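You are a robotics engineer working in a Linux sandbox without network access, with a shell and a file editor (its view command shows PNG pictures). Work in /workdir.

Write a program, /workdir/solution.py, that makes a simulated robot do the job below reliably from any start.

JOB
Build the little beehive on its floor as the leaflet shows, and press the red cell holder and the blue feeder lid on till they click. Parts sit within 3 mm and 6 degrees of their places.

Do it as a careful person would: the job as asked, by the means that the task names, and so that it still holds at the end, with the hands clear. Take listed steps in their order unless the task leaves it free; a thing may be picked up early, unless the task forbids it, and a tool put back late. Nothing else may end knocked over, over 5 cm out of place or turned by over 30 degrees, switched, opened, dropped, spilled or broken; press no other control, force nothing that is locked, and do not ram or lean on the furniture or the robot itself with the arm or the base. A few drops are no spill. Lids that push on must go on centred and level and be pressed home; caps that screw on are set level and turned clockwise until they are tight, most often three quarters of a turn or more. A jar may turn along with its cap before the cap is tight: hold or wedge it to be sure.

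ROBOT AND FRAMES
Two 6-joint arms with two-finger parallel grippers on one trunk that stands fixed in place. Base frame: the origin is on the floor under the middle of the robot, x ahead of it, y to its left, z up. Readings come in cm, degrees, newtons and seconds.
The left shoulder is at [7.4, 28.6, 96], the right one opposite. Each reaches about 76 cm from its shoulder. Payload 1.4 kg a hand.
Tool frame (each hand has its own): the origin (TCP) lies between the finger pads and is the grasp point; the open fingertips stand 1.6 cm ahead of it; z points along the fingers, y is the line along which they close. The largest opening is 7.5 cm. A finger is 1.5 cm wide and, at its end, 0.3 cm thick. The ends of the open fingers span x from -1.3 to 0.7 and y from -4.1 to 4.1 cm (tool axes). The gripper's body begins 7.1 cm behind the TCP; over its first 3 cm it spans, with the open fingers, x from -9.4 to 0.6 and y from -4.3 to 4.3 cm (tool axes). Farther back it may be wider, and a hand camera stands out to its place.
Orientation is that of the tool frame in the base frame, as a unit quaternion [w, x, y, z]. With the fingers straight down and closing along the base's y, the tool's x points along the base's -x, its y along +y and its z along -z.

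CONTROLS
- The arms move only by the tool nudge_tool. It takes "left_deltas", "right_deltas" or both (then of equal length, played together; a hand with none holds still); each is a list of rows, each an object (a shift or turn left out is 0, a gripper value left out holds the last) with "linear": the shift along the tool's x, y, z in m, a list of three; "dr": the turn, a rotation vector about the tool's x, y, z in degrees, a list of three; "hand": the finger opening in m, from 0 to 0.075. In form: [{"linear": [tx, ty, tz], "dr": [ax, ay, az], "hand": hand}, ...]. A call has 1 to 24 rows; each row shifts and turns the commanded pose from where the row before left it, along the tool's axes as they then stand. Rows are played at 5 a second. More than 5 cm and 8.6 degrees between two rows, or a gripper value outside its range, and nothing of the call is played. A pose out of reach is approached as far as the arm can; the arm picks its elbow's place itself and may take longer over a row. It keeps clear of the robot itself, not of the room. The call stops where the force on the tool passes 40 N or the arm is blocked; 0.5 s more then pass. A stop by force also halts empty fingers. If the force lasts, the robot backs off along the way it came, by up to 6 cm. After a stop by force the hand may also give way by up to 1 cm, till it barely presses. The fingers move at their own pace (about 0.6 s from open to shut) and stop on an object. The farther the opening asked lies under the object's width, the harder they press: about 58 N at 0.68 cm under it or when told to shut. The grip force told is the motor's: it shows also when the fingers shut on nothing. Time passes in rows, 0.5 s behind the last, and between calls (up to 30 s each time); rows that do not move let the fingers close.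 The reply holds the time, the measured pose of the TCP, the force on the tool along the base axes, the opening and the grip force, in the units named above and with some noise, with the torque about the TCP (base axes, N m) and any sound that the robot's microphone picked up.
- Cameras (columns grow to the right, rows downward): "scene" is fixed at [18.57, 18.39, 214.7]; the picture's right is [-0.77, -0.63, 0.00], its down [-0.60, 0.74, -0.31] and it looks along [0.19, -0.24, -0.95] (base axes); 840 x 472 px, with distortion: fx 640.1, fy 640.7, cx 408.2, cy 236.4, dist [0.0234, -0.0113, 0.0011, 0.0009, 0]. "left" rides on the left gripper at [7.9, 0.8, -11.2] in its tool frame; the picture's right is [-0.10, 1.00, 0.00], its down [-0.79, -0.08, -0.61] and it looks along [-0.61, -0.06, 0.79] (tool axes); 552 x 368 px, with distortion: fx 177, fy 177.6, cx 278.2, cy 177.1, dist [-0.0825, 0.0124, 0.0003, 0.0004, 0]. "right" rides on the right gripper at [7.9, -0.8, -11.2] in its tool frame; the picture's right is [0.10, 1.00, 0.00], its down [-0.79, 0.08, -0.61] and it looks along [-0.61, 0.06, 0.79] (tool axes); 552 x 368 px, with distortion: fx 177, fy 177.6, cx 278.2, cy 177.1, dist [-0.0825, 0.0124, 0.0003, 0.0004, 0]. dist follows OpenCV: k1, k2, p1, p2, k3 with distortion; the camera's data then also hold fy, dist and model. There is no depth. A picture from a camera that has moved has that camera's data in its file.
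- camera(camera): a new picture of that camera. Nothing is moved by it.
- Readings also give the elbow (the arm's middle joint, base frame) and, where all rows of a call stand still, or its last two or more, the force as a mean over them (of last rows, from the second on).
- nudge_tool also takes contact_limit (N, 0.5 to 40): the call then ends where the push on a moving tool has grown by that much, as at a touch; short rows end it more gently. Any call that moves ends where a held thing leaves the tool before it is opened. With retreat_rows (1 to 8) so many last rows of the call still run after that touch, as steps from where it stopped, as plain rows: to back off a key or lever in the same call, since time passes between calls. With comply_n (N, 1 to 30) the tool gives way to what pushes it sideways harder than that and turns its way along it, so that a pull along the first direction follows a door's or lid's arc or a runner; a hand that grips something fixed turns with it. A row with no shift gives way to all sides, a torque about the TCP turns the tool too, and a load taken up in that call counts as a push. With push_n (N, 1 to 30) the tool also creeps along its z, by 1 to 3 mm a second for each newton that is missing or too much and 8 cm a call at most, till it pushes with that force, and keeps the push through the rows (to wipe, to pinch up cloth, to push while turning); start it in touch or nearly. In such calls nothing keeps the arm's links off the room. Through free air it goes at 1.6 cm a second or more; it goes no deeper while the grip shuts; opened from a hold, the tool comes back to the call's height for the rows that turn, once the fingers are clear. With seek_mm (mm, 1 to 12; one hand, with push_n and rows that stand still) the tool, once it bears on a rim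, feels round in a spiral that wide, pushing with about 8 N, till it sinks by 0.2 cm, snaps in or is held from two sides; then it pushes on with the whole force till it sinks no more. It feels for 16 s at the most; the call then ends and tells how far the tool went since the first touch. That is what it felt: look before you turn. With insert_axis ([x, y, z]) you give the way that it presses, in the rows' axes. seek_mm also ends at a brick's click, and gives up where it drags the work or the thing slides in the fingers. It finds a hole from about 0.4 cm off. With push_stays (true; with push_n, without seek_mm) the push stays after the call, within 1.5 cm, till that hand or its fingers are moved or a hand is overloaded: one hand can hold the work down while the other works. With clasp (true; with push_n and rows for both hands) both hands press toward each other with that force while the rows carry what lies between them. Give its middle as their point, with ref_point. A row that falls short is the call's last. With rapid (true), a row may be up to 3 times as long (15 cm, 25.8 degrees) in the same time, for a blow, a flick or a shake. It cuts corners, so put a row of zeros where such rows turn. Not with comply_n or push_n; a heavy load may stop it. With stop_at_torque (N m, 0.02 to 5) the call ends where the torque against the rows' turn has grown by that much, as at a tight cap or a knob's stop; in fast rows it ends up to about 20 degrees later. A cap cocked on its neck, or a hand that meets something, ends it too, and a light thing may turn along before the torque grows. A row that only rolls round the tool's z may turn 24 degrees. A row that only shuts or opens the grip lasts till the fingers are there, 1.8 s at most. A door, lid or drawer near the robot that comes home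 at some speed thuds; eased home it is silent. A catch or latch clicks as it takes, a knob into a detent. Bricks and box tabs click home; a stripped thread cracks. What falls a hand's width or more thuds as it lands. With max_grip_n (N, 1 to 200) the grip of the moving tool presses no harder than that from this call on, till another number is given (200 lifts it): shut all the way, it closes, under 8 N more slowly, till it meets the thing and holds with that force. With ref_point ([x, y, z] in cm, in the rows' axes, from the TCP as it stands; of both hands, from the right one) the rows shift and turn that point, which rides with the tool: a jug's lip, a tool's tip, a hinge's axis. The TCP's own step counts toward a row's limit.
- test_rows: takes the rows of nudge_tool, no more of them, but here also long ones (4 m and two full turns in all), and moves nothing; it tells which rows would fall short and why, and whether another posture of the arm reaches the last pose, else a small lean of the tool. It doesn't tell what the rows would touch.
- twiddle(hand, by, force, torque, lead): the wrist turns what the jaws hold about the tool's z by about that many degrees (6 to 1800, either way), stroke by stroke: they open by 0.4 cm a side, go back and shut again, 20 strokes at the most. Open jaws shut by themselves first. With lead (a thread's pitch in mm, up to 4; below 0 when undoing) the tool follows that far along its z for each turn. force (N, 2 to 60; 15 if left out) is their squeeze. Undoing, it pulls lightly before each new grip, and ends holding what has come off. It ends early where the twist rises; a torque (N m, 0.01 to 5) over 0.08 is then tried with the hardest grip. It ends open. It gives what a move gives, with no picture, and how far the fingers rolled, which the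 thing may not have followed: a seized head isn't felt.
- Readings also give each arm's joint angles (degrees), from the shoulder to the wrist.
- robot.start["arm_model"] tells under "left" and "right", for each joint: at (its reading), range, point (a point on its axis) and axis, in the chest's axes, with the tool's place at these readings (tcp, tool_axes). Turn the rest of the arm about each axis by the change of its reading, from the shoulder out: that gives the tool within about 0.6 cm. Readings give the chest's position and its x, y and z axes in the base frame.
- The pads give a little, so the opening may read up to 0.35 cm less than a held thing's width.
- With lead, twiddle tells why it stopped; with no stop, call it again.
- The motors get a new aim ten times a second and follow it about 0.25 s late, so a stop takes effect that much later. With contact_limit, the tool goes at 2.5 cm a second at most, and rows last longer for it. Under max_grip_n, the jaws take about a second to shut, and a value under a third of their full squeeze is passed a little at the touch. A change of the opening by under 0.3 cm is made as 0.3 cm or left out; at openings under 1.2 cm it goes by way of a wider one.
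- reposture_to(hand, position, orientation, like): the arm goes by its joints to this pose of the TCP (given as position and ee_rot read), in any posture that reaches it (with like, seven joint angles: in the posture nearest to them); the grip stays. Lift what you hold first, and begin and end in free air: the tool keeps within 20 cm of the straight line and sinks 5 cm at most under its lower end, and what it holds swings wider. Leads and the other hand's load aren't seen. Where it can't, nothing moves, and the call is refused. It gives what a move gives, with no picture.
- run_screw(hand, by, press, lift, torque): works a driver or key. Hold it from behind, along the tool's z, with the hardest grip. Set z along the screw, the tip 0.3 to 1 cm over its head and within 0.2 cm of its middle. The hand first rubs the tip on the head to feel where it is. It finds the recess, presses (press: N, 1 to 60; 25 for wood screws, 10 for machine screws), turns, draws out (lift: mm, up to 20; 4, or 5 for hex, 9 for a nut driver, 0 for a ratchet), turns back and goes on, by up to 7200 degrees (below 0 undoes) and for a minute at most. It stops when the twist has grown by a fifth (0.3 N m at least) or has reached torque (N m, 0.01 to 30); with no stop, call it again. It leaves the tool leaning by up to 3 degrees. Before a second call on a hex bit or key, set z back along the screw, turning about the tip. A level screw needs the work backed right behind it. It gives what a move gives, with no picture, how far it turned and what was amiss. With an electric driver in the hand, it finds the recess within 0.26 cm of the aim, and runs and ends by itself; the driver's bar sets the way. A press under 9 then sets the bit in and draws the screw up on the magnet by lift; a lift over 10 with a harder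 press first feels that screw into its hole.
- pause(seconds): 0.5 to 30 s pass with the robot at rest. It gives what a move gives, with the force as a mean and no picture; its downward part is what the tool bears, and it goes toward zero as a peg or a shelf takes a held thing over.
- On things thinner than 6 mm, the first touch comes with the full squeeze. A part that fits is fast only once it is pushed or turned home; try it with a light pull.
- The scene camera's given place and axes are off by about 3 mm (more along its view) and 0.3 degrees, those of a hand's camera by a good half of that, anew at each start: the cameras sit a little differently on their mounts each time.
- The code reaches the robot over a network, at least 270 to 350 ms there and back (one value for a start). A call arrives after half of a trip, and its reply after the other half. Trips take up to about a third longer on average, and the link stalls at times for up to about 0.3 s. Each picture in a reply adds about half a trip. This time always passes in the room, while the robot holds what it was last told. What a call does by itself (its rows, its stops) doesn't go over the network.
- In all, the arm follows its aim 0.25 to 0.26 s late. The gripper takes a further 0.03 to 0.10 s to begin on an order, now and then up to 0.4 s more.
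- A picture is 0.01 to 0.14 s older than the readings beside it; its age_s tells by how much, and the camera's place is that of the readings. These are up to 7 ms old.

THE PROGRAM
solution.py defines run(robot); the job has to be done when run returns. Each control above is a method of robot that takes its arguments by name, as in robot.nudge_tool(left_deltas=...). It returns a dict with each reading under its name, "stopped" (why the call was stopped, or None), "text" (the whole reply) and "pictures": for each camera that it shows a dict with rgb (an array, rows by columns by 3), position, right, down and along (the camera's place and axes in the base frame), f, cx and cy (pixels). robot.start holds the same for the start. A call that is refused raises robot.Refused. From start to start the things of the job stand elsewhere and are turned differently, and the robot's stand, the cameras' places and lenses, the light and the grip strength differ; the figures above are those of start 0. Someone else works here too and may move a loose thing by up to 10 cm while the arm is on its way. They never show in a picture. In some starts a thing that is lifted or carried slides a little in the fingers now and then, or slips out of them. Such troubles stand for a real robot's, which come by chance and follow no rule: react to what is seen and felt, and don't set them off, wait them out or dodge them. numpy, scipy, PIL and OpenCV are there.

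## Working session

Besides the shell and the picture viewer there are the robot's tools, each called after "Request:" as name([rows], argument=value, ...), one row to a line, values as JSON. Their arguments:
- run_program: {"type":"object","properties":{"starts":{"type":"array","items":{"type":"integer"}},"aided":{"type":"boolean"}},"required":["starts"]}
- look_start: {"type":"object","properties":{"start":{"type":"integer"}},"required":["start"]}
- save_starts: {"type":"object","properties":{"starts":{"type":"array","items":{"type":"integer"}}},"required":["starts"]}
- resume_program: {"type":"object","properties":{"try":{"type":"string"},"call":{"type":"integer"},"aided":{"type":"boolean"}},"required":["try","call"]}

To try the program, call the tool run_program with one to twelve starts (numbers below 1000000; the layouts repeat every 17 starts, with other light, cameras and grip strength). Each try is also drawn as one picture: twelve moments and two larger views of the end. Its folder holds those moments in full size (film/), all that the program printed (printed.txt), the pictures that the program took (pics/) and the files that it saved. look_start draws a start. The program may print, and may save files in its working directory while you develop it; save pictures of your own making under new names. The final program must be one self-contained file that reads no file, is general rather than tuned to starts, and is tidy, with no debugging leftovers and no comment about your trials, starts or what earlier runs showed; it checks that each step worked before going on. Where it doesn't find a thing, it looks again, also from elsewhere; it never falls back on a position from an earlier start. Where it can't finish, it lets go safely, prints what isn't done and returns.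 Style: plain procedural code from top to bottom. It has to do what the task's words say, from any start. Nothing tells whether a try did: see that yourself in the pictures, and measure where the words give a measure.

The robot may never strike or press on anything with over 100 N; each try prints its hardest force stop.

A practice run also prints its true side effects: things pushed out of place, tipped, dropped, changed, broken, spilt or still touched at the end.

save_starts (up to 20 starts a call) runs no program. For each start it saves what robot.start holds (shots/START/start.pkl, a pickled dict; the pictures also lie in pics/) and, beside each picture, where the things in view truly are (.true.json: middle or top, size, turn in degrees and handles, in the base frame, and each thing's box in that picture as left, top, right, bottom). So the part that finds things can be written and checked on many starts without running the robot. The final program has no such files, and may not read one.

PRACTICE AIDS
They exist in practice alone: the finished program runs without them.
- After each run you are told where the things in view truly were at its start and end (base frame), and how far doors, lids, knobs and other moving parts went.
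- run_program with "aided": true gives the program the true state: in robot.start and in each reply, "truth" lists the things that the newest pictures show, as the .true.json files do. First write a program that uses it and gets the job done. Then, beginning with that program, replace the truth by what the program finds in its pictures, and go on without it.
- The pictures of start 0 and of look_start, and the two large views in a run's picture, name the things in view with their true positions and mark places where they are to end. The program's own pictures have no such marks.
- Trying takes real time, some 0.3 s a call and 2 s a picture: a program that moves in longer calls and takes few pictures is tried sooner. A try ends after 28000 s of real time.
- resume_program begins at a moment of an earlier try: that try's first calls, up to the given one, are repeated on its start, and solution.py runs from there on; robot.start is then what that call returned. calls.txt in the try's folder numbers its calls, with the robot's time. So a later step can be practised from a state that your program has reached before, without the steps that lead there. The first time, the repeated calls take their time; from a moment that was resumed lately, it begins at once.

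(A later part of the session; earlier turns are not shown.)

```bash
cd /workdir && for s in 1 9; do echo "#### $s"; grep -E "TROUBLE|DROP|INSPECTED|LAID|===|STOPPED|\] find .* [23] |SURVEYED" runs/019_start$s/trace.txt | sed -n '8,400p' | sed 's/belief //; s/  */ /g' | cut -c1-135 | head -75; done
```

```text
#### 1
[26 55s] === pick dummy None
[26 55s] DROP dummy table 0.0
[39 78s] find dummy 3 0.28 nowhere [ 44.61 -38.18 82.58] -30 tilt 16
[46 93s] find dummy 3 0.30 nowhere [ 44.61 -38.18 82.58] -30 tilt 16
[53 108s] find dummy 3 0.23 nowhere [ 44.61 -38.18 82.58] -30 tilt 16
[60 124s] find dummy 3 0.34 None [49.22 21.08 73.22] 18 tilt 6
[60 124s] SURVEYED dummy None [49.58 21.28 77. ] yaw 18 tilt 6 | truth None
[66 144s] find dummy 2 0.29 nowhere [49.22 21.08 73.22] 18 tilt 6
[66 144s] TROUBLE the dummy isn't where it was expected
[75 162s] find dummy 3 0.36 None [20.86 29.32 75.32] 0 tilt 77
[75 162s] SURVEYED dummy None [24.56 29.34 76.2 ] yaw 0 tilt 77 | truth ([61.8, -34.6, 0.7], -137.0, 87)
[82 184s] find dummy 2 0.43 None [95.35 31.75 74. ] 175 tilt 0
[82 184s] INSPECTED dummy None [95.35 31.75 77.8 ] yaw 175 tilt 0 | truth None
[82 184s] TROUBLE there is no room for the holder
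[92 204s] find dummy 3 0.28 nowhere [95.24 31.77 74. ] 175 tilt 0
[99 220s] find dummy 3 0.27 nowhere [95.24 31.77 74. ] 175 tilt 0
[106 235s] find dummy 3 0.28 nowhere [95.24 31.77 74. ] 175 tilt 0
[113 252s] find dummy 3 0.23 nowhere [95.24 31.77 74. ] 175 tilt 0
[113 252s] SURVEYED dummy nowhere [95.24 31.77 77.8 ] yaw 175 tilt 0 | truth None
[113 252s] SURVEYED holder None [46.39 3.13 74.97] yaw -11 tilt 0 | truth ([46.2, 2.9, 75.0], -39.0, 0)
[119 272s] find holder 2 0.94 None [46.4 3.16 74. ] 6 tilt 0
[119 272s] INSPECTED holder None [46.4 3.16 74.97] yaw 6 tilt 0 | truth ([46.2, 2.9, 75.0], -39.0, 0)
[128 294s] find dummy 3 0.29 nowhere [95.24 31.77 74. ] 175 tilt 0
[135 310s] find dummy 3 0.27 nowhere [95.24 31.77 74. ] 175 tilt 0
[142 326s] find dummy 3 0.27 nowhere [95.24 31.77 74. ] 175 tilt 0
[149 342s] find dummy 3 0.32 None [49.3 20.72 73.64] 20 tilt 5
[149 342s] SURVEYED dummy None [49.65 20.62 77.43] yaw 20 tilt 5 | truth None
[149 342s] SURVEYED cup None [ 50.1 -26. 74.93] yaw -1 tilt 0 | truth ([50.0, -26.2, 74.9], 16.0, 0)
[156 365s] find cup 2 0.89 None [ 50.13 -25.96 75.87] 0 tilt 180
[156 365s] INSPECTED cup None [ 50.13 -25.96 74.94] yaw 0 tilt 180 | truth ([50.0, -26.2, 74.9], 16.0, 0)
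[156 365s] TROUBLE there is no room for the cup
[166 387s] SURVEYED dummy None [49.66 20.59 77.51] yaw 20 tilt 6 | truth ([61.8, -34.6, 0.7], -137.0, 87)
[166 387s] SURVEYED cup None [ 50.09 -25.97 74.93] yaw 0 tilt 180 | truth ([50.0, -26.2, 74.9], 16.0, 0)
[173 406s] find cup 2 0.92 None [ 50.14 -25.95 75.87] 0 tilt 180
[173 406s] INSPECTED cup None [ 50.13 -25.95 74.94] yaw 0 tilt 180 | truth ([50.0, -26.2, 74.9], 16.0, 0)
[173 406s] TROUBLE there is no room for the cup
[183 429s] SURVEYED dummy None [49.56 20.61 77.61] yaw 20 tilt 6 | truth ([61.8, -34.6, 0.7], -137.0, 87)
[183 429s] SURVEYED cup None [ 50.1 -25.97 74.93] yaw 0 tilt 180 | truth ([50.0, -26.2, 74.9], 16.0, 0)
[190 449s] find cup 2 0.91 None [ 50.16 -25.96 74. ] -18 tilt 0
[190 449s] INSPECTED cup None [ 50.16 -25.96 74.94] yaw -18 tilt 0 | truth ([50.0, -26.2, 74.9], 16.0, 0)
[196 468s] find dummy 2 0.31 None [ 54.12 -41.29 74.57] -88 tilt 88
[196 468s] INSPECTED dummy None [ 54.23 -45.09 74.7 ] yaw -88 tilt 88 | truth None
[196 468s] TROUBLE there is no room for the dummy
[208 498s] === pick frame 2 None
[208 498s] DROP frame 2 box 148.0
[220 525s] === set_down frame 2 None
[229 537s] find dummy 3 0.37 None [21.11 29.7 74.91] 1 tilt 78
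[229 537s] SURVEYED dummy None [24.83 29.7 75.68] yaw 1 tilt 78 | truth ([61.8, -34.6, 0.7], -137.0, 87)
[229 537s] SURVEYED frame 2 None [ 42.18 -38.03 77.8 ] yaw -90 tilt 0 | truth ([42.0, -38.2, 77.8], -90.0, 0)
[235 558s] find dummy 2 0.29 nowhere [21.11 29.7 74.91] 1 tilt 78
[235 558s] TROUBLE the dummy isn't where it was expected
[244 576s] find dummy 3 0.23 nowhere [21.11 29.7 74.91] 1 tilt 78
[251 591s] find dummy 3 0.34 None [ 52.13 -34.06 74. ] 33 tilt 0
[251 591s] SURVEYED dummy None [ 52.13 -34.06 77.8 ] yaw 33 tilt 0 | truth None
[251 591s] SURVEYED frame 2 None [ 42.18 -38. 77.8 ] yaw -90 tilt 0 | truth ([42.0, -38.2, 77.8], -90.0, 0)
[257 612s] find dummy 2 0.32 None [ 50.89 -34.46 74. ] 34 tilt 0
[257 612s] INSPECTED dummy None [ 50.89 -34.46 77.8 ] yaw 34 tilt 0 | truth None
[261 620s] find frame 2 2 0.30 nowhere [ 42.22 -38.01 74. ] -90 tilt 0
[261 620s] TROUBLE the frame 2 isn't where it was expected
[271 638s] find frame 2 3 0.36 None [96.31 49.4 75.49] 3 tilt 10
[271 638s] find dummy 3 0.34 None [20.92 29.44 75.22] 1 tilt 77
[271 638s] SURVEYED dummy None [24.63 29.48 76.05] yaw 1 tilt 77 | truth ([61.8, -34.6, 0.7], -137.0, 87)
[271 638s] SURVEYED frame 2 None [95.68 49.42 79.24] yaw 3 tilt 10 | truth ([40.1, -19.6, 79.0], -88.0, 0)
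[275 657s] find frame 2 2 0.46 None [96.08 48.85 76.26] 1 tilt 3
[275 657s] INSPECTED frame 2 None [96.27 48.77 80.05] yaw 1 tilt 3 | truth ([40.1, -19.6, 79.0], -88.0, 0)
[275 657s] TROUBLE there is no room for the frame 2
[284 680s] === pick dish None
[284 680s] DROP dish side 12.0
[300 715s] find dish 3 0.55 None [38.67 -8.96 77. ] 0 tilt 180
[300 715s] find frame 2 3 0.34 None [31.17 20.61 73.3 ] -3 tilt 5
[300 715s] SURVEYED dummy None [24.64 29.45 76.1 ] yaw 1 tilt 77 | truth ([61.8, -34.6, 0.7], -137.0, 87)
[300 715s] SURVEYED frame 2 None [31.37 20.91 77.08] yaw -3 tilt 5 | truth ([40.1, -19.6, 79.0], -88.0, 0)
[300 715s] SURVEYED dish None [38.67 -8.96 75.5 ] yaw 0 tilt 180 | truth ([38.5, -9.3, 75.5], -124.0, 180)
[307 741s] find dish 2 0.58 None [38.68 -8.98 77. ] 0 tilt 180
[307 741s] INSPECTED dish None [38.68 -8.98 75.5 ] yaw 0 tilt 180 | truth ([38.5, -9.3, 75.5], -124.0, 180)
#### 9
[28 63s] === pick frame 4 None
[28 63s] DROP frame 4 table 0.7
[41 85s] find frame 4 3 0.36 None [88.84 46.56 76.49] 172 tilt 7
[41 85s] SURVEYED frame 4 None [89.26 46.72 80.26] yaw 172 tilt 7 | truth ([38.5, -26.5, 79.0], -88.0, 0)
[45 101s] find frame 4 2 0.39 None [35.61 7.7 75.17] 86 tilt 90
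[45 101s] INSPECTED frame 4 None [35.54 11.5 75.18] yaw 86 tilt 90 | truth ([38.5, -26.5, 79.0], -88.0, 0)
[54 130s] TROUBLE the left hand is blocked
[64 145s] find frame 4 3 0.31 None [89.94 46.03 75.94] -4 tilt 6
[64 145s] SURVEYED frame 4 None [90.34 46.05 79.72] yaw -4 tilt 6 | truth ([38.5, -26.5, 79.0], -88.0, 0)
[68 161s] find frame 4 2 0.37 None [ 38.61 -10.95 73.94] 16 tilt 6
[68 161s] INSPECTED frame 4 None [ 38.68 -11.34 77.72] yaw 16 tilt 6 | truth ([38.5, -26.5, 79.0], -88.0, 0)
[71 172s] TROUBLE the frame 4 isn't where it was expected
[81 190s] find frame 4 3 0.38 None [88.89 47.5 76.23] 158 tilt 6
[81 190s] SURVEYED frame 4 None [88.87 47.89 80.01] yaw 158 tilt 6 | truth ([38.5, -26.5, 79.0], -88.0, 0)
[85 206s] find frame 4 2 0.31 None [38.73 15.16 75.38] -83 tilt 90
[85 206s] INSPECTED frame 4 None [39.07 11.37 75.37] yaw -83 tilt 90 | truth ([38.5, -26.5, 79.0], -88.0, 0)
[98 242s] TROUBLE the fingers missed the frame 4
[110 267s] === pick block None
[110 267s] DROP block side 224.7
[124 300s] === set_down block None
[133 311s] find frame 4 3 0.36 None [89.01 46.12 76.71] 15 tilt 6
[133 311s] SURVEYED frame 4 None [88.92 45.73 80.49] yaw 15 tilt 6 | truth ([38.5, -26.5, 79.0], -88.0, 0)
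[133 311s] SURVEYED block None [35.88 -9.98 74.77] yaw 90 tilt 0 | truth ([35.9, -10.5, 74.8], -90.0, 0)
[138 328s] find frame 4 2 0.27 nowhere [89.01 46.12 76.71] 15 tilt 6
[138 328s] TROUBLE the frame 4 isn't where it was expected
[146 343s] find frame 4 3 0.29 nowhere [89.01 46.12 76.71] 15 tilt 6
[153 360s] find frame 4 3 0.31 None [47.45 -5.36 74.6 ] -170 tilt 88
[153 360s] SURVEYED frame 4 None [43.71 -6.01 74.73] yaw -170 tilt 88 | truth ([38.5, -26.5, 79.0], -88.0, 0)
[153 360s] SURVEYED block None [35.88 -9.98 74.77] yaw 90 tilt 0 | truth ([35.9, -10.5, 74.8], -90.0, 0)
[159 380s] find frame 4 2 0.33 None [42.57 34.33 74. ] 170 tilt 0
[159 380s] INSPECTED frame 4 None [42.57 34.33 77.8 ] yaw 170 tilt 0 | truth ([38.5, -26.5, 79.0], -88.0, 0)
[161 380s] find block 2 0.86 None [35.86 -9.91 74. ] 90 tilt 0
[161 380s] INSPECTED block None [35.86 -9.91 74.78] yaw 90 tilt 0 | truth ([35.9, -10.5, 74.8], -90.0, 0)
[175 425s] === pick holder None
[175 425s] DROP holder crown 0.8
[189 458s] find holder 3 0.50 None [33.57 12.32 76.3 ] -179 tilt 93
[189 458s] find frame 4 3 0.39 None [89.6 45.9 76.07] 13 tilt 8
[189 458s] SURVEYED frame 4 None [89.62 45.37 79.83] yaw 13 tilt 8 | truth ([38.5, -26.5, 79.0], -88.0, 0)
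[189 458s] SURVEYED holder None [32.59 12.3 76.25] yaw -179 tilt 93 | truth ([32.7, 11.7, 76.2], 89.0, 94)
[196 490s] find holder 2 0.39 None [33.66 12.24 76.25] 180 tilt 94
[196 490s] INSPECTED holder None [32.69 12.24 76.18] yaw 180 tilt 94 | truth ([32.7, 11.7, 76.2], 89.0, 94)
[209 532s] === pick holder None
[221 559s] === set_down holder None
[227 572s] find holder 2 0.72 None [41.98 28.32 75.36] 91 tilt 90
[227 572s] INSPECTED holder None [41.95 29.3 75.36] yaw 91 tilt 90 | truth ([42.0, 28.8, 75.4], -1.0, 94)
[237 602s] === pick holder None
[249 633s] === set_down holder None
[255 642s] find holder 2 0.81 None [67.31 40.11 74. ] -38 tilt 0
[255 642s] INSPECTED holder None [67.31 40.11 74.97] yaw -38 tilt 0 | truth ([67.2, 39.6, 75.0], -62.0, 0)
[259 655s] find frame 4 2 0.34 None [60.51 55.65 74.99] -166 tilt 80
[259 655s] INSPECTED frame 4 None [56.96 54.44 75.63] yaw -166 tilt 80 | truth ([38.5, -26.5, 79.0], -88.0, 0)
[259 655s] TROUBLE there is no room for the frame 4
[269 676s] find frame 4 3 0.33 None [88.88 46.58 76.48] 23 tilt 3
[269 676s] SURVEYED frame 4 None [89. 46.41 80.27] yaw 23 tilt 3 | truth ([38.5, -26.5, 79.0], -88.0, 0)
[274 694s] find frame 4 2 0.32 None [55.45 -8.58 76.83] -172 tilt 81
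[274 694s] INSPECTED frame 4 None [51.72 -8.98 77.42] yaw -172 tilt 81 | truth ([38.5, -26.5, 79.0], -88.0, 0)
[274 694s] TROUBLE there is no room for the frame 4
[281 707s] SURVEYED frame 4 None [51.84 -8.94 77.41] yaw -172 tilt 81 | truth ([38.5, -26.5, 79.0], -88.0, 0)
[287 726s] find frame 4 2 0.34 None [50.34 54.07 74.6 ] -176 tilt 88
[287 726s] INSPECTED frame 4 None [46.56 53.82 74.73] yaw -176 tilt 88 | truth ([38.5, -26.5, 79.0], -88.0, 0)
[291 741s] TROUBLE the frame 4 isn't where it was expected
[303 768s] === pick frame 3 None
[303 768s] DROP frame 3 roof 836.8
[317 801s] === set_down frame 3 None
[326 815s] find frame 4 3 0.38 None [89.13 45.43 76.34] 163 tilt 8
[326 815s] SURVEYED frame 3 None [ 27.87 -33.95 77.8 ] yaw 0 tilt 0 | truth ([27.9, -34.4, 77.8], 180.0, 0)
[326 815s] SURVEYED frame 4 None [89.6 45.7 80.11] yaw 163 tilt 8 | truth ([38.7, -33.3, 79.0], -88.0, 0)
[330 831s] find frame 4 2 0.27 nowhere [89.13 45.43 76.34] 163 tilt 8
[330 831s] TROUBLE the frame 4 isn't where it was expected
[337 844s] find frame 4 3 0.37 None [89.53 46.76 76.26] -2 tilt 4
[337 844s] SURVEYED frame 3 None [ 27.87 -33.95 77.8 ] yaw 0 tilt 0 | truth ([27.9, -34.4, 77.8], 180.0, 0)
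[337 844s] SURVEYED frame 4 None [89.79 46.84 80.05] yaw -2 tilt 4 | truth ([38.7, -33.3, 79.0], -88.0, 0)
[341 860s] find frame 4 2 0.30 nowhere [89.53 46.76 76.26] -2 tilt 4
[341 860s] TROUBLE the frame 4 isn't where it was expected
[348 873s] find frame 4 3 0.36 None [89.19 46.38 76.24] 8 tilt 6
```

```bash
cd /workdir && awk -F'[][ ]' '($2>=91 && $2<=101) || ($2>=268 && $2<=281) || ($2>=477 && $2<=487)' runs/019_start4/trace.txt | grep -v "\] plan" | cut -c1-220
```

```text
[93 229s] travel right [ 38.  38.  82.  62.  -1. -54.] err [-0.11 -0.84 -0.32  0.12 -0.24  0.33]
[94 229s] look 0.4s all 0.80 r:0.20,0.4 | frame 1 n297 s0.85 c0.97 e0.84 d0.18,0.3
[95 233s]    creep r  ask [ 0.08 -0.   -3.48] got [ 0.18  0.03 -3.24] dq [ 0.26  3.39  2.83 -5.01  0.73 -0.43] err [-0.07 -0.5   0.17 -0.28 -0.02  0.13]
[96 236s]    creep r  ask [-0.02 -0.02 -2.38] got [ 0.07  0.08 -2.18] dq [ 0.    3.49  0.   -1.81  0.    0.  ] err [ 0.03 -0.37  0.07 -0.23  0.03  0.09]
[97 238s]    creep r  ask [-0.07 -0.05 -2.51] got [-0.16 -0.1  -2.53] dq [ 0.    1.69  3.15 -5.38  0.    0.  ] err [ 0.02 -0.02  0.13  0.07 -0.    0.  ]
[98 241s]    creep r  ask [ 0.15  0.11 -2.46] got [ 0.46 -0.06 -1.41] dq [ 0.    3.51  0.   -3.02  0.    0.  ] err [ 0.11 -1.2  -0.38  1.14  1.4   0.  ]
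[99 243s]    creep r  ask [-0.35  0.16 -1.05] got [ 0.06  0.06 -0.13] dq [ 0.    1.43  0.   -0.73 -1.18  0.  ] err [-0.02 -1.27  0.    0.4   1.08 -0.  ]
[100 246s]    creep r  ask [-0.4   0.1  -0.93] got [ 0.06  0.02 -0.1 ] dq [ 0.    1.26  0.   -0.4  -1.14  0.  ] err [-0.04 -1.09 -0.08  0.23  1.11  0.01]
[101 248s]    creep r  ask [-0.5   0.06 -0.77] got [-0.05  0.01 -0.04] dq [ 0.    1.05  0.    0.   -1.22  0.  ] err [ 0.03 -0.97 -0.03  0.08  1.15 -0.01]
[101 248s] TROUBLE the right hand is blocked
[269 671s] travel left [ 15. -32. 110.  78.   0.   0.] err [-0.51 -0.44 -0.3  -0.68  0.01 -0.1 ]
[273 688s] travel right [ 60.  50. 111. -72. -32. -92.] err [-0.15 -0.86 -0.43  1.08  0.29  0.06]
[274 688s] look 0.3s all 0.79 r:0.68,1.3 | dummy n144 s0.89 c0.91 e0.87 d0.14,0.5
[275 692s]    creep r  ask [ 0.11  0.18 -3.26] got [ 0.28  0.22 -2.71] dq [ 0.    6.94 -1.81 -6.38  0.    1.34] err [-0.15 -0.39 -0.27  0.2  -0.09 -0.73]
[276 694s]    creep r  ask [-0.19  0.02 -2.37] got [-0.06  0.07 -0.12] dq [ 0.    4.03 -1.2  -2.43 -0.61  0.79] err [-0.05 -0.74 -0.24 -3.16  0.11 -0.49]
[277 697s]    creep r  ask [ 0.   -0.   -2.33] got [ 0.04 -0.08 -0.05] dq [0.   1.24 0.   2.48 0.   0.65] err [-0.1  -0.98 -0.01 -3.   -0.1  -0.55]
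[278 700s]    creep r  ask [-0.1   0.15 -3.45] got [ 0.2   0.26 -0.06] dq [ 0.    3.04 -0.96  2.24 -0.55  0.48] err [-0.12 -0.75 -1.12 -4.65  0.25 -0.48]
[279 703s]    creep r  ask [-0.25 -0.04 -3.41] got [-0.07 -0.18 -0.07] dq [ 0.    0.87  0.98  4.59 -0.67  0.57] err [-0.19 -0.65 -0.74 -5.36  0.09 -0.56]
[280 706s]    creep r  ask [-0.18  0.15 -3.33] got [-0.37 -0.22 -0.06] dq [0.55 0.   1.38 6.17 1.23 0.  ] err [-0.15 -0.38 -0.13 -6.78 -0.44 -0.6 ]
[281 708s]    creep r  ask [ 0.2   0.34 -3.32] got [ 0.02 -0.04  0.  ] dq [0.   0.55 0.   6.6  0.   0.81] err [-0.09 -0.43 -0.05 -6.91 -0.21 -0.31]
[281 708s] TROUBLE the right hand is blocked
[480 1213s] RESYNC right
[480 1213s] travel right [ -1.  55.  87.  70. -31.  34.] err [ 0.2  -4.94 -2.65  8.7   0.92  1.78]
[481 1213s] look 0.5s all 0.77 r:0.60,0.5 | block n64 s1.00 c0.86 e0.95 d0.06,1.9
[482 1217s]    creep r  ask [-0.7  -0.05 -2.74] got [-0.24 -0.02 -0.34] dq [ 0.    0.    5.66 -8.08  0.   -1.17] err [-0.07 -2.86 -1.42  3.28 -0.1   0.97]
[483 1220s]    creep r  ask [-0.43 -0.02 -2.58] got [-0.17  0.02 -0.01] dq [ 0.46  4.05  0.   -2.25  0.74 -1.75] err [-0.15 -3.04 -1.2   3.84 -0.34  0.86]
[484 1222s]    creep r  ask [-0.28 -0.02 -2.59] got [-0.05 -0.02 -0.04] dq [ 0.    2.44  2.11 -4.76  0.   -0.5 ] err [-0.02 -2.46 -1.95  4.64 -0.01  0.3 ]
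[485 1225s]    creep r  ask [-0.23  0.   -2.57] got [-0.09 -0.   -0.03] dq [ 0.    2.34  2.16 -4.89  0.    0.  ] err [-0.01 -2.77 -1.49  4.28 -0.01  0.  ]
[486 1228s]    creep r  ask [-0.14  0.   -2.55] got [-0.01 -0.02 -0.03] dq [ 0.    2.79  1.51 -4.33  0.    0.  ] err [-0.03 -3.12 -1.07  3.79  0.01 -0.01]
[487 1231s]    creep r  ask [-0.11 -0.03 -2.53] got [-0.07 -0.    0.08] dq [ 0.    4.02  0.   -2.65  0.   -0.62] err [ 0.03 -3.29 -0.89  3.94 -0.01  0.23]
[487 1231s] TROUBLE the right hand is blocked
```

```bash
cd /workdir && ls && wc -l src/*.py && cat mk.sh && cat src/a_geometry.py src/b_shapes.py src/c_arm.py
```

```text
bak
bak_014
dev
mk.sh
pics
runs
shots
solution.py
src
src_016
src_017
start0
tab.py
v
    79 src/a_geometry.py
   111 src/b_shapes.py
    74 src/c_arm.py
   110 src/d_world.py
   148 src/e_fit.py
   129 src/f_parts.py
   271 src/g_find.py
   450 src/h_plan.py
   245 src/i_move.py
   220 src/j_look.py
   332 src/k_job.py
  2169 total
#!/bin/bash
cd /workdir; if [ "$1" = final ]; then cat src/*.py > solution.py; else cat src/*.py dev/hook.py $1 > solution.py; fi; python -c "import ast;ast.parse(open('solution.py').read())"; wc -l solution.py
"""Builds the little beehive as its leaflet shows.

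Every part has a shape model whose edges are fitted to the cameras' pictures. The fits tell where the parts are, where
the hands truly are and how a part sits in the fingers; the hands are steered by them. Lengths are in cm, angles in
degrees, poses are 4 x 4 matrices, and a part's origin is the middle of its underside.
"""
import itertools

import cv2
import numpy as np
from scipy.ndimage import binary_fill_holes
from scipy.spatial import ConvexHull
from scipy.spatial.transform import Rotation

# ---------------------------------------------------------------------------------------------------------- geometry

UP = np.array([0.0, 0.0, 1.0])


def pose(place=(0, 0, 0), axes=np.eye(3)):
    out = np.eye(4)
    out[:3, :3], out[:3, 3] = axes, place
    return out


def turned(x=0.0, y=0.0, z=0.0):
    """The pose that turns by the rotation vector (x, y, z)."""
    return pose(axes=cv2.Rodrigues(np.radians([float(x), float(y), float(z)]))[0])


def shifted(x=0.0, y=0.0, z=0.0):
    return pose((x, y, z))


def stepped(step):
    """The pose of a step: three shifts and a rotation vector."""
    return shifted(*step[:3]) @ turned(*step[3:])


def inverse(frame):
    return pose(-frame[:3, :3].T @ frame[:3, 3], frame[:3, :3].T)


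def step_between(first, second):
    """The step, in the first pose's axes, that leads to the second."""
    change = inverse(first) @ second
    return np.r_[change[:3, 3], Rotation.from_matrix(change[:3, :3]).as_rotvec(degrees=True)]


def between(first, second, share):
    return first @ stepped(step_between(first, second) * share)


def carried(frame, points):
    return points @ frame[:3, :3].T + frame[:3, 3]


def into(frame, points):
    return (points - frame[:3, 3]) @ frame[:3, :3]


def length(vectors):
    return np.sqrt(np.sum(np.square(vectors), axis=-1))


def unit(vectors):
    return vectors / (length(vectors)[..., None] + 1e-12)


def yaw_of(frame):
    return np.degrees(np.arctan2(frame[1, 0] - frame[0, 1], frame[0, 0] + frame[1, 1]))


def tilt_of(frame):
    return np.degrees(np.arccos(np.clip(frame[2, 2], -1, 1)))


def wrapped(angle, period=360.0):
    return (angle + period / 2) % period - period / 2


# ------------------------------------------------------------------------------------------------------------ shapes
# A box is (x from, x to, y from, y to, z from, z to); a tube is (x, y, inner radius, outer radius, z from, z to).

def mirrored(box, axes):
    """The box and its mirror images in x, y or both."""
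    boxes = [tuple(box)]
    if "x" in axes:
        boxes += [(-b[1], -b[0]) + b[2:] for b in boxes]
    if "y" in axes:
        boxes += [b[:2] + (-b[3], -b[2]) + b[4:] for b in boxes]
    return boxes


def depth_outside(shape, points):
    """How far the points lie outside the shape; below zero inside."""
    depth = np.full(len(points), np.inf)
    for box in shape["boxes"]:
        over = np.maximum(box[0::2] - points, points - box[1::2])
        depth = np.minimum(depth, length(np.maximum(over, 0)) + np.minimum(over.max(axis=1), 0))
    for x, y, inner, outer, low, high in shape["tubes"]:
        radius = np.hypot(points[:, 0] - x, points[:, 1] - y)
        across = np.maximum(radius - outer, inner - radius) if inner else radius - outer
        over = np.c_[across, np.maximum(low - points[:, 2], points[:, 2] - high)]
        depth = np.minimum(depth, length(np.maximum(over, 0)) + np.minimum(over.max(axis=1), 0))
    return depth


def circle(x, y, radius, z, spacing):
    angles = np.linspace(0, 2 * np.pi, max(12, int(2 * np.pi * radius / spacing)), endpoint=False)
    outward = np.c_[np.cos(angles), np.sin(angles), 0 * angles]
    return np.array([x, y, z]) + radius * outward, np.cross(UP, outward), outward


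def make_shape(boxes=(), tubes=(), holes=(), spacing=0.3):
    """A shape with points along its creases. Holes (x, y, radius, z) only add their rims."""
    shape = {"boxes": np.array(boxes, float).reshape(-1, 6), "tubes": np.array(tubes, float).reshape(-1, 6)}
    lines = []
    for box, axis, i, j in itertools.product(shape["boxes"], range(3), (0, 1), (0, 1)):
        first, second = (axis + 1) % 3, (axis + 2) % 3
        low, high = box[2 * axis:2 * axis + 2]
        count = max(1, int((high - low) / spacing))
        points = np.zeros((count, 3))
        points[:, axis] = low + (np.arange(count) + 0.5) * (high - low) / count
        points[:, first], points[:, second] = box[2 * first + i], box[2 * second + j]
        lines.append([points] + [np.tile(np.eye(3)[k], (count, 1)) for k in (axis, first)])
    for x, y, inner, outer, low, high in shape["tubes"]:
        lines += [circle(x, y, radius, z, spacing / 2) for radius in (inner, outer) if radius for z in (low, high)]
    points, along, across = (np.vstack(column) for column in zip(*lines))
    third = np.cross(along, across)
    filled = sum(depth_outside(shape, points + 0.02 * (i * across + j * third)) < 0 for i in (-1, 1) for j in (-1, 1))
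    keep = np.flatnonzero(filled % 2 == 1)
    keep = keep[np.unique(np.round(np.c_[points, along][keep], 2), axis=0, return_index=True)[1]]
    rims = [circle(*hole, spacing / 2) for hole in holes]
    shape["points"] = np.vstack([points[keep]] + [rim[0] for rim in rims])
    shape["along"] = np.vstack([along[keep]] + [rim[1] for rim in rims])
    shape["low"], shape["high"] = shape["points"].min(axis=0), shape["points"].max(axis=0)
    return shape


def outline_of(shape, eye):
    """Points on the shape's edges as seen from eye, with the edges' directions."""
    points, along = [shape["points"]], [shape["along"]]
    for x, y, _, radius, low, high in shape["tubes"]:
        bearing = np.arctan2(eye[1] - y, eye[0] - x)
        spread = np.arccos(radius / max(np.hypot(eye[0] - x, eye[1] - y), radius))
        heights = np.arange(low + 0.1, high - 0.05, 0.15)
        for angle in (bearing - spread, bearing + spread):
            points.append(np.array([x + radius * np.cos(angle), y + radius * np.sin(angle), 0]) + np.outer(heights, UP))
            along.append(np.tile(UP, (len(heights), 1)))
    return np.vstack(points), np.vstack(along)


def slab(eye, rays, low, high):
    """Where the rays enter and leave the space between low and high, as shares of their length."""
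    first, second = (low - eye) / rays, (high - eye) / rays
    return np.minimum(first, second), np.maximum(first, second)


def within_radius(eye, rays, radius):
    """Where the rays enter and leave an upright cylinder round the origin."""
    square, cross = np.sum(rays[:, :2] ** 2, axis=1), rays[:, :2] @ eye[:2]
    root = cross ** 2 - square * (eye[:2] @ eye[:2] - radius ** 2)
    half = np.where(root > 0, np.sqrt(np.abs(root)), -1e9)
    return (-cross - half) / square, (-cross + half) / square


def first_hit(shape, eye, points, grown=0.0):
    """The share of the way from eye to each point at which the shape, grown a little, is met; inf for none."""
    rays = points - eye
    rays = np.where(np.abs(rays) < 1e-9, 1e-9, rays)
    hit = np.full(len(points), np.inf)
    enter, leave = slab(eye, rays, shape["low"] - abs(grown), shape["high"] + abs(grown))
    near = np.flatnonzero(enter.max(axis=1) < leave.min(axis=1))
    rays = rays[near]
    spans = []
    for box in shape["boxes"]:
        enter, leave = slab(eye, rays, box[0::2] - grown, box[1::2] + grown)
        spans.append((enter.max(axis=1), leave.min(axis=1)))
    for x, y, inner, outer, low, high in shape["tubes"]:
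        top, bottom = slab(eye[2], rays[:, 2], low - grown, high + grown)
        enter, leave = within_radius(eye - (x, y, 0), rays, outer + grown)
        enter, leave = np.maximum(enter, top), np.minimum(leave, bottom)
        if inner:
            hollow_from, hollow_to = within_radius(eye - (x, y, 0), rays, inner - grown)
            enter = np.where((hollow_from < enter) & (enter < hollow_to), hollow_to, enter)
        spans.append((enter, leave))
    for enter, leave in spans:
        hit[near] = np.minimum(hit[near], np.where((enter < leave) & (enter > 0), enter, np.inf))
    return hit


# --------------------------------------------------------------------------------------------------------------- arms
# Joint angles are counted here as: swing, shoulder, elbow, wrist pitch, wrist yaw, roll; the same way on both arms.

HANDS = ("left", "right")
ARM_FOOT = {"left": np.array([6.0, 30.0, 96.0]), "right": np.array([6.0, -30.0, 96.0])}
LINKS = np.array([[0, 0, 0], [2, 0, 0], [0, 0, 26.4], [-6, 0, 24.5], [0, 0, 7.4], [0, 0, 0], [4.4, 0, 16.63]])
JOINT_AXES = np.eye(3)[[2, 1, 1, 1, 0, 2]]
JOINT_LOW = np.array([-140.0, -88.0, 14.0, -88.0, -88.0, -118.0])
JOINT_HIGH = np.array([140.0, 118.0, 175.0, 88.0, 88.0, 118.0])


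def joint_frames(hand, joints):
    """The frames of the six joints and, last, of the tool."""
    frames = [pose(ARM_FOOT[hand])]
    for link, axis, angle in zip(LINKS, JOINT_AXES, joints):
        frames.append(frames[-1] @ shifted(*link) @ turned(*axis * angle))
    return frames[1:] + [frames[-1] @ shifted(*LINKS[6])]


def tool_at(hand, joints):
    return joint_frames(hand, joints)[6]


def joints_for(hand, tools):
    """The joint angles for one tool pose or a stack of them; out of reach, the elbow's angle falls under its range."""
    axes = tools[..., :3, :3]
    wrist = tools[..., :3, 3] - axes @ LINKS[6] - ARM_FOOT[hand]
    swing = np.arctan2(wrist[..., 1], wrist[..., 0])
    cos, sin = np.cos(swing)[..., None], np.sin(swing)[..., None]
    outward, sideways = cos * axes[..., 0, :] + sin * axes[..., 1, :], cos * axes[..., 1, :] - sin * axes[..., 0, :]
    pitch = np.arctan2(outward[..., 2], axes[..., 2, 2]) % (2 * np.pi)
    out = length(wrist[..., :2]) - LINKS[1, 0] - LINKS[4, 2] * np.sin(pitch)
    up = wrist[..., 2] - LINKS[4, 2] * np.cos(pitch)
    upper, fore = length(LINKS[2:4])
    cos_bend = (out ** 2 + up ** 2 - upper ** 2 - fore ** 2) / (2 * upper * fore)
    bend = np.arccos(np.clip(cos_bend, -1, 1)) - np.maximum(cos_bend - 1, 0)
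    shoulder = np.arctan2(out, up) - np.arctan2(fore * np.sin(bend), upper + fore * np.cos(bend))
    elbow = bend - np.arctan2(LINKS[3, 0], LINKS[3, 2])
    yaw, roll = np.arcsin(np.clip(-sideways[..., 2], -1, 1)), np.arctan2(sideways[..., 0], sideways[..., 1])
    return np.degrees(np.stack([swing, shoulder, elbow, pitch - shoulder - elbow, yaw, roll], axis=-1))


def jacobian(hand, joints):
    """The tool's shift and turn, in the base's axes, for a degree of each joint."""
    frames = joint_frames(hand, joints)
    axes = np.array([frame[:3, :3] @ axis for frame, axis in zip(frames, JOINT_AXES)])
    levers = frames[6][:3, 3] - np.array([frame[:3, 3] for frame in frames[:6]])
    return np.vstack([np.radians(np.cross(axes, levers)).T, axes.T])


def read_tool(reply, hand):
    return pose(reply[hand + "_position"], Rotation.from_quat(np.roll(reply[hand + "_ee_rot"], -1)).as_matrix())


def read_joints(reply, hand):
    """The joint angles, from their own coarse readings and the finer reading of the tool's position."""
    side = 1 if hand == "right" else -1
    joints = (np.delete(reply[hand + "_joint angles"], 2) - [0, 0, 0, 0, 90, 0]) * [side, 1, 1, 1, side, side]
    chest = pose(reply["chest position"], np.transpose(reply["chest axes"])) @ shifted(z=-ARM_FOOT[hand][2])
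    missing = into(chest, np.array(reply[hand + "_position"])) - tool_at(hand, joints)[:3, 3]
    rates = jacobian(hand, joints)[:3]
    return joints + rates.T @ np.linalg.solve(rates @ rates.T + 0.03 * np.eye(3), missing)


def row_between(first, second):
    step = step_between(first, second)
    return {"linear": (step[:3] / 100).tolist(), "dr": step[3:].tolist()}


def tool_pose(place, heading=0.0, pitch=0.0, roll=0.0):
    """The tool with its fingers down, then pitched toward the heading and rolled about the fingers."""
    return shifted(*place) @ turned(z=heading) @ turned(y=180 - pitch) @ turned(z=roll)
```

```bash
cd /workdir && cat src/d_world.py src/e_fit.py
```

```text
# -------------------------------------------------------------------------------------------------------------- world
# WORLD holds what the program believes: each body's pose, relative to its parent where it has one. A held part is a
# child of its hand, a part that is built in is a child of the part that carries it, and a thing that has yet to be
# found is a child of "nowhere".

WORLD = {"nowhere": {"parent": None, "pose": np.eye(4)}}
ARMS = {hand: {"error": np.zeros(9)} for hand in HANDS}
RANDOM = np.random.default_rng(0)


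class Trouble(Exception):
    """A step has not worked."""


def where(name):
    body = WORLD[name]
    return body["pose"] if body["parent"] is None else where(body["parent"]) @ body["pose"]


def put(name, frame, parent=None):
    WORLD[name] = {"parent": parent, "pose": frame if parent is None else inverse(where(parent)) @ frame}


def forget(name):
    put(name, where(name), "nowhere")


def lineage(name):
    return [] if name is None else [name] + lineage(WORLD[name]["parent"])


def things():
    return [name for name in WORLD if name in SHAPES and "nowhere" not in lineage(name)]


def loose_things():
    return [name for name in things() if WORLD[name]["parent"] is None and name != "floor"]


def true_tool(hand, joints):
    """Where the tool truly is at these readings. An arm's error is six joint angles and a shift."""
    error = ARMS[hand]["error"]
    return shifted(*error[6:]) @ tool_at(hand, joints + error[:6])


def joints_to_read(hand, tool):
    error = ARMS[hand]["error"]
    return joints_for(hand, shifted(*-error[6:]) @ tool) - error[:6]


def corners(x, y, z):
    return np.array(list(itertools.product(x, y, z)), float)


def make_hull(points):
    hull = ConvexHull(points)
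    return {"corners": points[hull.vertices], "planes": np.unique(np.round(hull.equations, 4), axis=0),
            "faces": points[hull.simplices]}


# The hand in the tool's axes; a finger as it stands on the side of +y with the grip shut.
FINGER_NECK = corners((-2.6, 0.65), (0, 0.58), (-1.2,))
FINGER_HULLS = [make_hull(np.vstack([corners((-0.35, 0.65), (0, 0.2), (1.6,)), FINGER_NECK])),
                make_hull(np.vstack([FINGER_NECK, corners((-6.0, 0.65), (0, 2.3), (-5.4,)),
                                     corners((-7.5, 0.65), (0, 2.3), (-7.2,))]))]
PALM_HULLS = [make_hull(corners((-9.4, 0.65), (-4.3, 4.3), (-10.1, -6.4))),
              make_hull(corners((-7.4, -1.4), (-3.0, 3.0), (-19.0, -10.1)))]
CAMERA_HULLS = [make_hull(corners((6.8, 10.2), (-2.2, 2.2), (-13.6, -10.0))),
                make_hull(corners((-1.4, 8.0), (-1.2, 1.2), (-14.5, -12.0)))]
LINK_HULLS = {1: make_hull(corners((-4.5, 4.5), (-5.0, 5.0), (-4.0, 31.0))),
              2: make_hull(corners((-9.5, -2.0), (-4.0, 4.0), (-4.0, 28.0))),
              3: make_hull(corners((-8.5, 3.5), (-3.5, 3.5), (-3.0, 10.5)))}


def robot_hulls(hand, with_camera=True):
    """The arm's convex pieces, each with its pose."""
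    tool, half = where(hand), ARMS[hand]["opening"] / 2
    frames = joint_frames(hand, ARMS[hand]["joints"])
    pieces = [(hull, frames[index]) for index, hull in LINK_HULLS.items()]
    pieces += [(hull, tool) for hull in PALM_HULLS + (CAMERA_HULLS if with_camera else [])]
    return pieces + [(hull, tool @ np.diag([1, side, 1, 1]) @ shifted(y=half))
                     for hull in FINGER_HULLS for side in (-1, 1)]


def hull_hides(hull, eye, points, grown):
    normals, offsets = hull["planes"][:, :3], hull["planes"][:, 3] - grown
    rates = (points - eye) @ normals.T
    shares = -(normals @ eye + offsets) / np.where(np.abs(rates) < 1e-9, 1e-9, rates)
    return np.where(rates < 0, shares, 0).max(axis=1) < np.minimum(np.where(rates >= 0, shares, 1).min(axis=1), 1)


def robot_hides(camera, points):
    eye = where(camera)[:3, 3]
    hidden = np.zeros(len(points), bool)
    for hand in HANDS:
        own = hand in lineage(camera)
        for hull, frame in robot_hulls(hand, with_camera=not own):
            hidden |= hull_hides(hull, into(frame, eye), into(frame, points), 0.15 if own else 0.4)
    return hidden


def things_hide(camera, points, names):
    eye = where(camera)[:3, 3]
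    hidden = np.zeros(len(points), bool)
    for name in names:
        frame = where(name)
        hidden |= first_hit(SHAPES[name], into(frame, eye), into(frame, points), -0.02) < 1
    return hidden


# ------------------------------------------------------------------------------------- fitting the shapes to pictures

PROFILE_STEP = 0.5      # pixels between the samples across an edge
EDGE_NOISE = 1.0        # pixels


def make_view(camera, picture):
    image = np.ascontiguousarray(picture["rgb"][..., :3], np.float32)
    lens = (picture["f"], picture.get("fy", picture["f"]), picture["cx"], picture["cy"], *picture.get("dist", [0] * 5))
    return {"camera": camera + " camera", "image": image, "soft": cv2.GaussianBlur(image, (0, 0), 0.6), "lens": lens}


def camera_pose(picture):
    axes = np.transpose([picture["right"], picture["down"], picture["along"]])
    return pose(picture["position"], Rotation.from_matrix(axes).as_matrix())


def project(view, points):
    """The pixels of points in the base frame, and whether they lie in the picture."""
    fx, fy, cx, cy, k1, k2, p1, p2, k3 = view["lens"]
    local = into(where(view["camera"]), points)
    depth = np.maximum(local[..., 2], 1e-3)
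    x, y = np.clip(local[..., 0] / depth, -3, 3), np.clip(local[..., 1] / depth, -3, 3)
    square = x * x + y * y
    radial = 1 + square * (k1 + square * (k2 + square * k3))
    u = cx + fx * (x * radial + 2 * p1 * x * y + p2 * (square + 2 * x * x))
    v = cy + fy * (y * radial + 2 * p2 * x * y + p1 * (square + 2 * y * y))
    rows, columns = view["image"].shape[:2]
    inside = (local[..., 2] > 1) & (u > 2) & (u < columns - 3) & (v > 2) & (v < rows - 3)
    return np.stack([u, v], axis=-1), inside & (square < 1.5 * (cx ** 2 + cy ** 2) / fx ** 2)


def colours_at(image, pixels):
    """The picture's values at rows of pixels."""
    return cv2.remap(image, pixels.astype(np.float32), None, cv2.INTER_CUBIC, borderMode=cv2.BORDER_REPLICATE)


def visible_edges(view, names):
    """The points on these bodies' edges that the view should show, each in its body's own frame."""
    eye = where(view["camera"])[:3, 3]
    edges = {}
    for name in names:
        frame = where(name)
        points, along = outline_of(OUTLINES[name], into(frame, eye))
        world = carried(frame, points)
        pixels, inside = project(view, world)
        run = length(project(view, world + along @ frame[:3, :3].T * 0.25)[0] - pixels)
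        keep = np.flatnonzero(inside & (np.cumsum(np.minimum(run / 2, 1)) % 1 < run / 2))
        if name in SHAPES:
            keep = keep[~things_hide(view["camera"], world[keep], things())]
            keep = keep[~robot_hides(view["camera"], world[keep])]
        if len(keep):
            edges[name] = points[keep], along[keep]
    return edges


def measure_edges(view, edges, reach):
    """For each edge point: how its pixel moves across the edge, and the picture's edges within reach of it."""
    world = np.vstack([carried(where(name), points) for name, (points, _) in edges.items()])
    along = np.vstack([along @ where(name)[:3, :3].T for name, (_, along) in edges.items()])
    pixels = project(view, world)[0]
    motion = np.stack([project(view, world + 0.01 * axis)[0] - pixels for axis in np.eye(3)], axis=-1) / 0.01
    tangent = unit(np.einsum("nij,nj->ni", motion, along))
    normal = tangent[:, ::-1] * (1, -1)
    offsets = np.arange(-reach - 1, reach + 1.1, PROFILE_STEP)
    across = pixels[:, None] + offsets[:, None] * normal[:, None]
    profile = sum(colours_at(view["soft"], across + shift * tangent[:, None]) for shift in (-1.2, 0, 1.2)) / 3
    slope = length(profile[:, 2:] - profile[:, :-2]) / (2 * PROFILE_STEP)
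    before, middle, after = slope[:, :-2], slope[:, 1:-1], slope[:, 2:]
    contrast = middle / (length(profile[:, 2:-2]) + 50)
    quality = np.where((middle > before) & (middle >= after) & (contrast > 0.015), contrast / (contrast + 0.06), 0)
    exact = offsets[2:-2] + PROFILE_STEP * (after - before) / np.maximum(4 * middle - 2 * before - 2 * after, 1e-6)
    best = np.argsort(-quality, axis=1)[:, :max(3, int(reach * 0.6))]
    return {"camera": view["camera"], "world": world, "push": np.einsum("ni,nij->nj", normal, motion),
            "owner": np.concatenate([[name] * len(points) for name, (points, _) in edges.items()]),
            "offset": np.take_along_axis(exact, best, 1), "quality": np.take_along_axis(quality, best, 1)}


def edge_rates(found, name):
    """How far each edge point moves across its edge, in pixels, for each unit of a step of this body."""
    frame = where(name)
    moved = [owner for owner in set(found["owner"]) if name in lineage(owner)]
    sign = np.isin(found["owner"], moved).astype(float) - (name in lineage(found["camera"]))
    push = found["push"] @ frame[:3, :3] * sign[:, None]
    return np.c_[push, np.radians(np.cross(into(frame, found["world"]), push))]


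def nearest_edges(offset, quality, expected, gate):
    """For expected offsets, with any number of leading axes: the likeliest edge's offset and its weight."""
    weight = quality / (1 + ((offset - expected[..., None]) / gate) ** 2) ** 2
    best = weight.argmax(axis=-1)[..., None]
    return np.take_along_axis(offset + 0 * weight, best, -1)[..., 0], np.take_along_axis(weight, best, -1)[..., 0]


def lock_on(views, names, body, spread, tries=150):
    """Moves one body to the best of many local fits, begun at random within its spread."""
    edges = [(view, visible_edges(view, names)) for view in views]
    edges = [(view, seen) for view, seen in edges if seen]
    rates = [edge_rates(measure_edges(view, seen, 2), body) * spread for view, seen in edges]
    if not edges or np.count_nonzero(length(np.vstack(rates))) < 12:
        return
    rates = np.vstack(rates)
    used = RANDOM.permutation(np.flatnonzero(length(rates)))[:400]
    reach = int(np.clip(2.5 * np.percentile(length(rates[used]), 80) + 3, 5, 30))
    found = [measure_edges(view, seen, reach) for view, seen in edges]
    offset, quality = (np.vstack([part[key] for part in found])[used] for key in ("offset", "quality"))
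    rates = rates[used]
    grid = np.arange(-reach - 6, reach + 6.1, 0.25)
    squares = (rates[:, :, None] * rates[:, None]).reshape(-1, 36)
    steps = RANDOM.normal(size=(tries, 6)) * np.linspace(0, 1.4, tries)[:, None] ** 0.5
    for gate in (4.0, 2.5, 1.5):
        targets, weights = nearest_edges(offset, quality, grid[:, None] + 0 * offset[:, 0], gate)
        for _ in range(4):
            cells = np.clip(np.rint((steps @ rates.T - grid[0]) / 0.25), 0, len(grid) - 1).astype(int)
            target, weight = (np.take_along_axis(table, cells, 0) for table in (targets, weights))
            normal = (weight @ squares).reshape(-1, 6, 6) + np.eye(6) * gate ** 2
            steps = np.linalg.solve(normal, ((weight * target) @ rates)[..., None])[..., 0]
    best = np.argmax(weight.sum(axis=1) - (0.3 + len(used) / 300) * np.sum(steps ** 2, axis=1))
    WORLD[body]["pose"] = WORLD[body]["pose"] @ stepped(steps[best] * spread)


def refine(views, names, spreads, expected):
    """Fits all bodies in spreads together, each held toward its expected pose. Returns for each name how many edge
    points should show and what share of them does."""
    bodies = list(spreads)
    scale = np.concatenate([spreads[body] for body in bodies])
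    tally = {name: np.zeros(2) for name in names}
    for gates in ((2.0, 1.5, 1.2), (1.2, 1.0, 1.0, 1.0)):
        edges = [(view, visible_edges(view, names)) for view in views]
        found = [measure_edges(view, seen, 4) for view, seen in edges if seen]
        if not found:
            return {name: (0, 0.0) for name in names}
        rates = np.vstack([np.hstack([edge_rates(part, body) for body in bodies]) for part in found]) * scale
        offset, quality = (np.vstack([part[key] for part in found]) for key in ("offset", "quality"))
        strayed = np.concatenate([step_between(expected[body], WORLD[body]["pose"]) for body in bodies]) / scale
        step = np.zeros(len(scale))
        for gate in gates:
            target, weight = nearest_edges(offset, quality, rates @ step, gate)
            weighted = rates.T * weight / EDGE_NOISE ** 2
            step = np.linalg.solve(weighted @ rates + np.eye(len(scale)), weighted @ target - strayed)
        for body, change in zip(bodies, (step * scale).reshape(-1, 6)):
            WORLD[body]["pose"] = WORLD[body]["pose"] @ stepped(change)
    owner = np.concatenate([part["owner"] for part in found])
    matched = ((np.abs(offset - (rates @ step)[:, None]) < 0.8) & (quality > 0)).any(axis=1)
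    return {name: (np.sum(owner == name), matched[owner == name].sum() / max(1, np.sum(owner == name)))
            for name in names}
```

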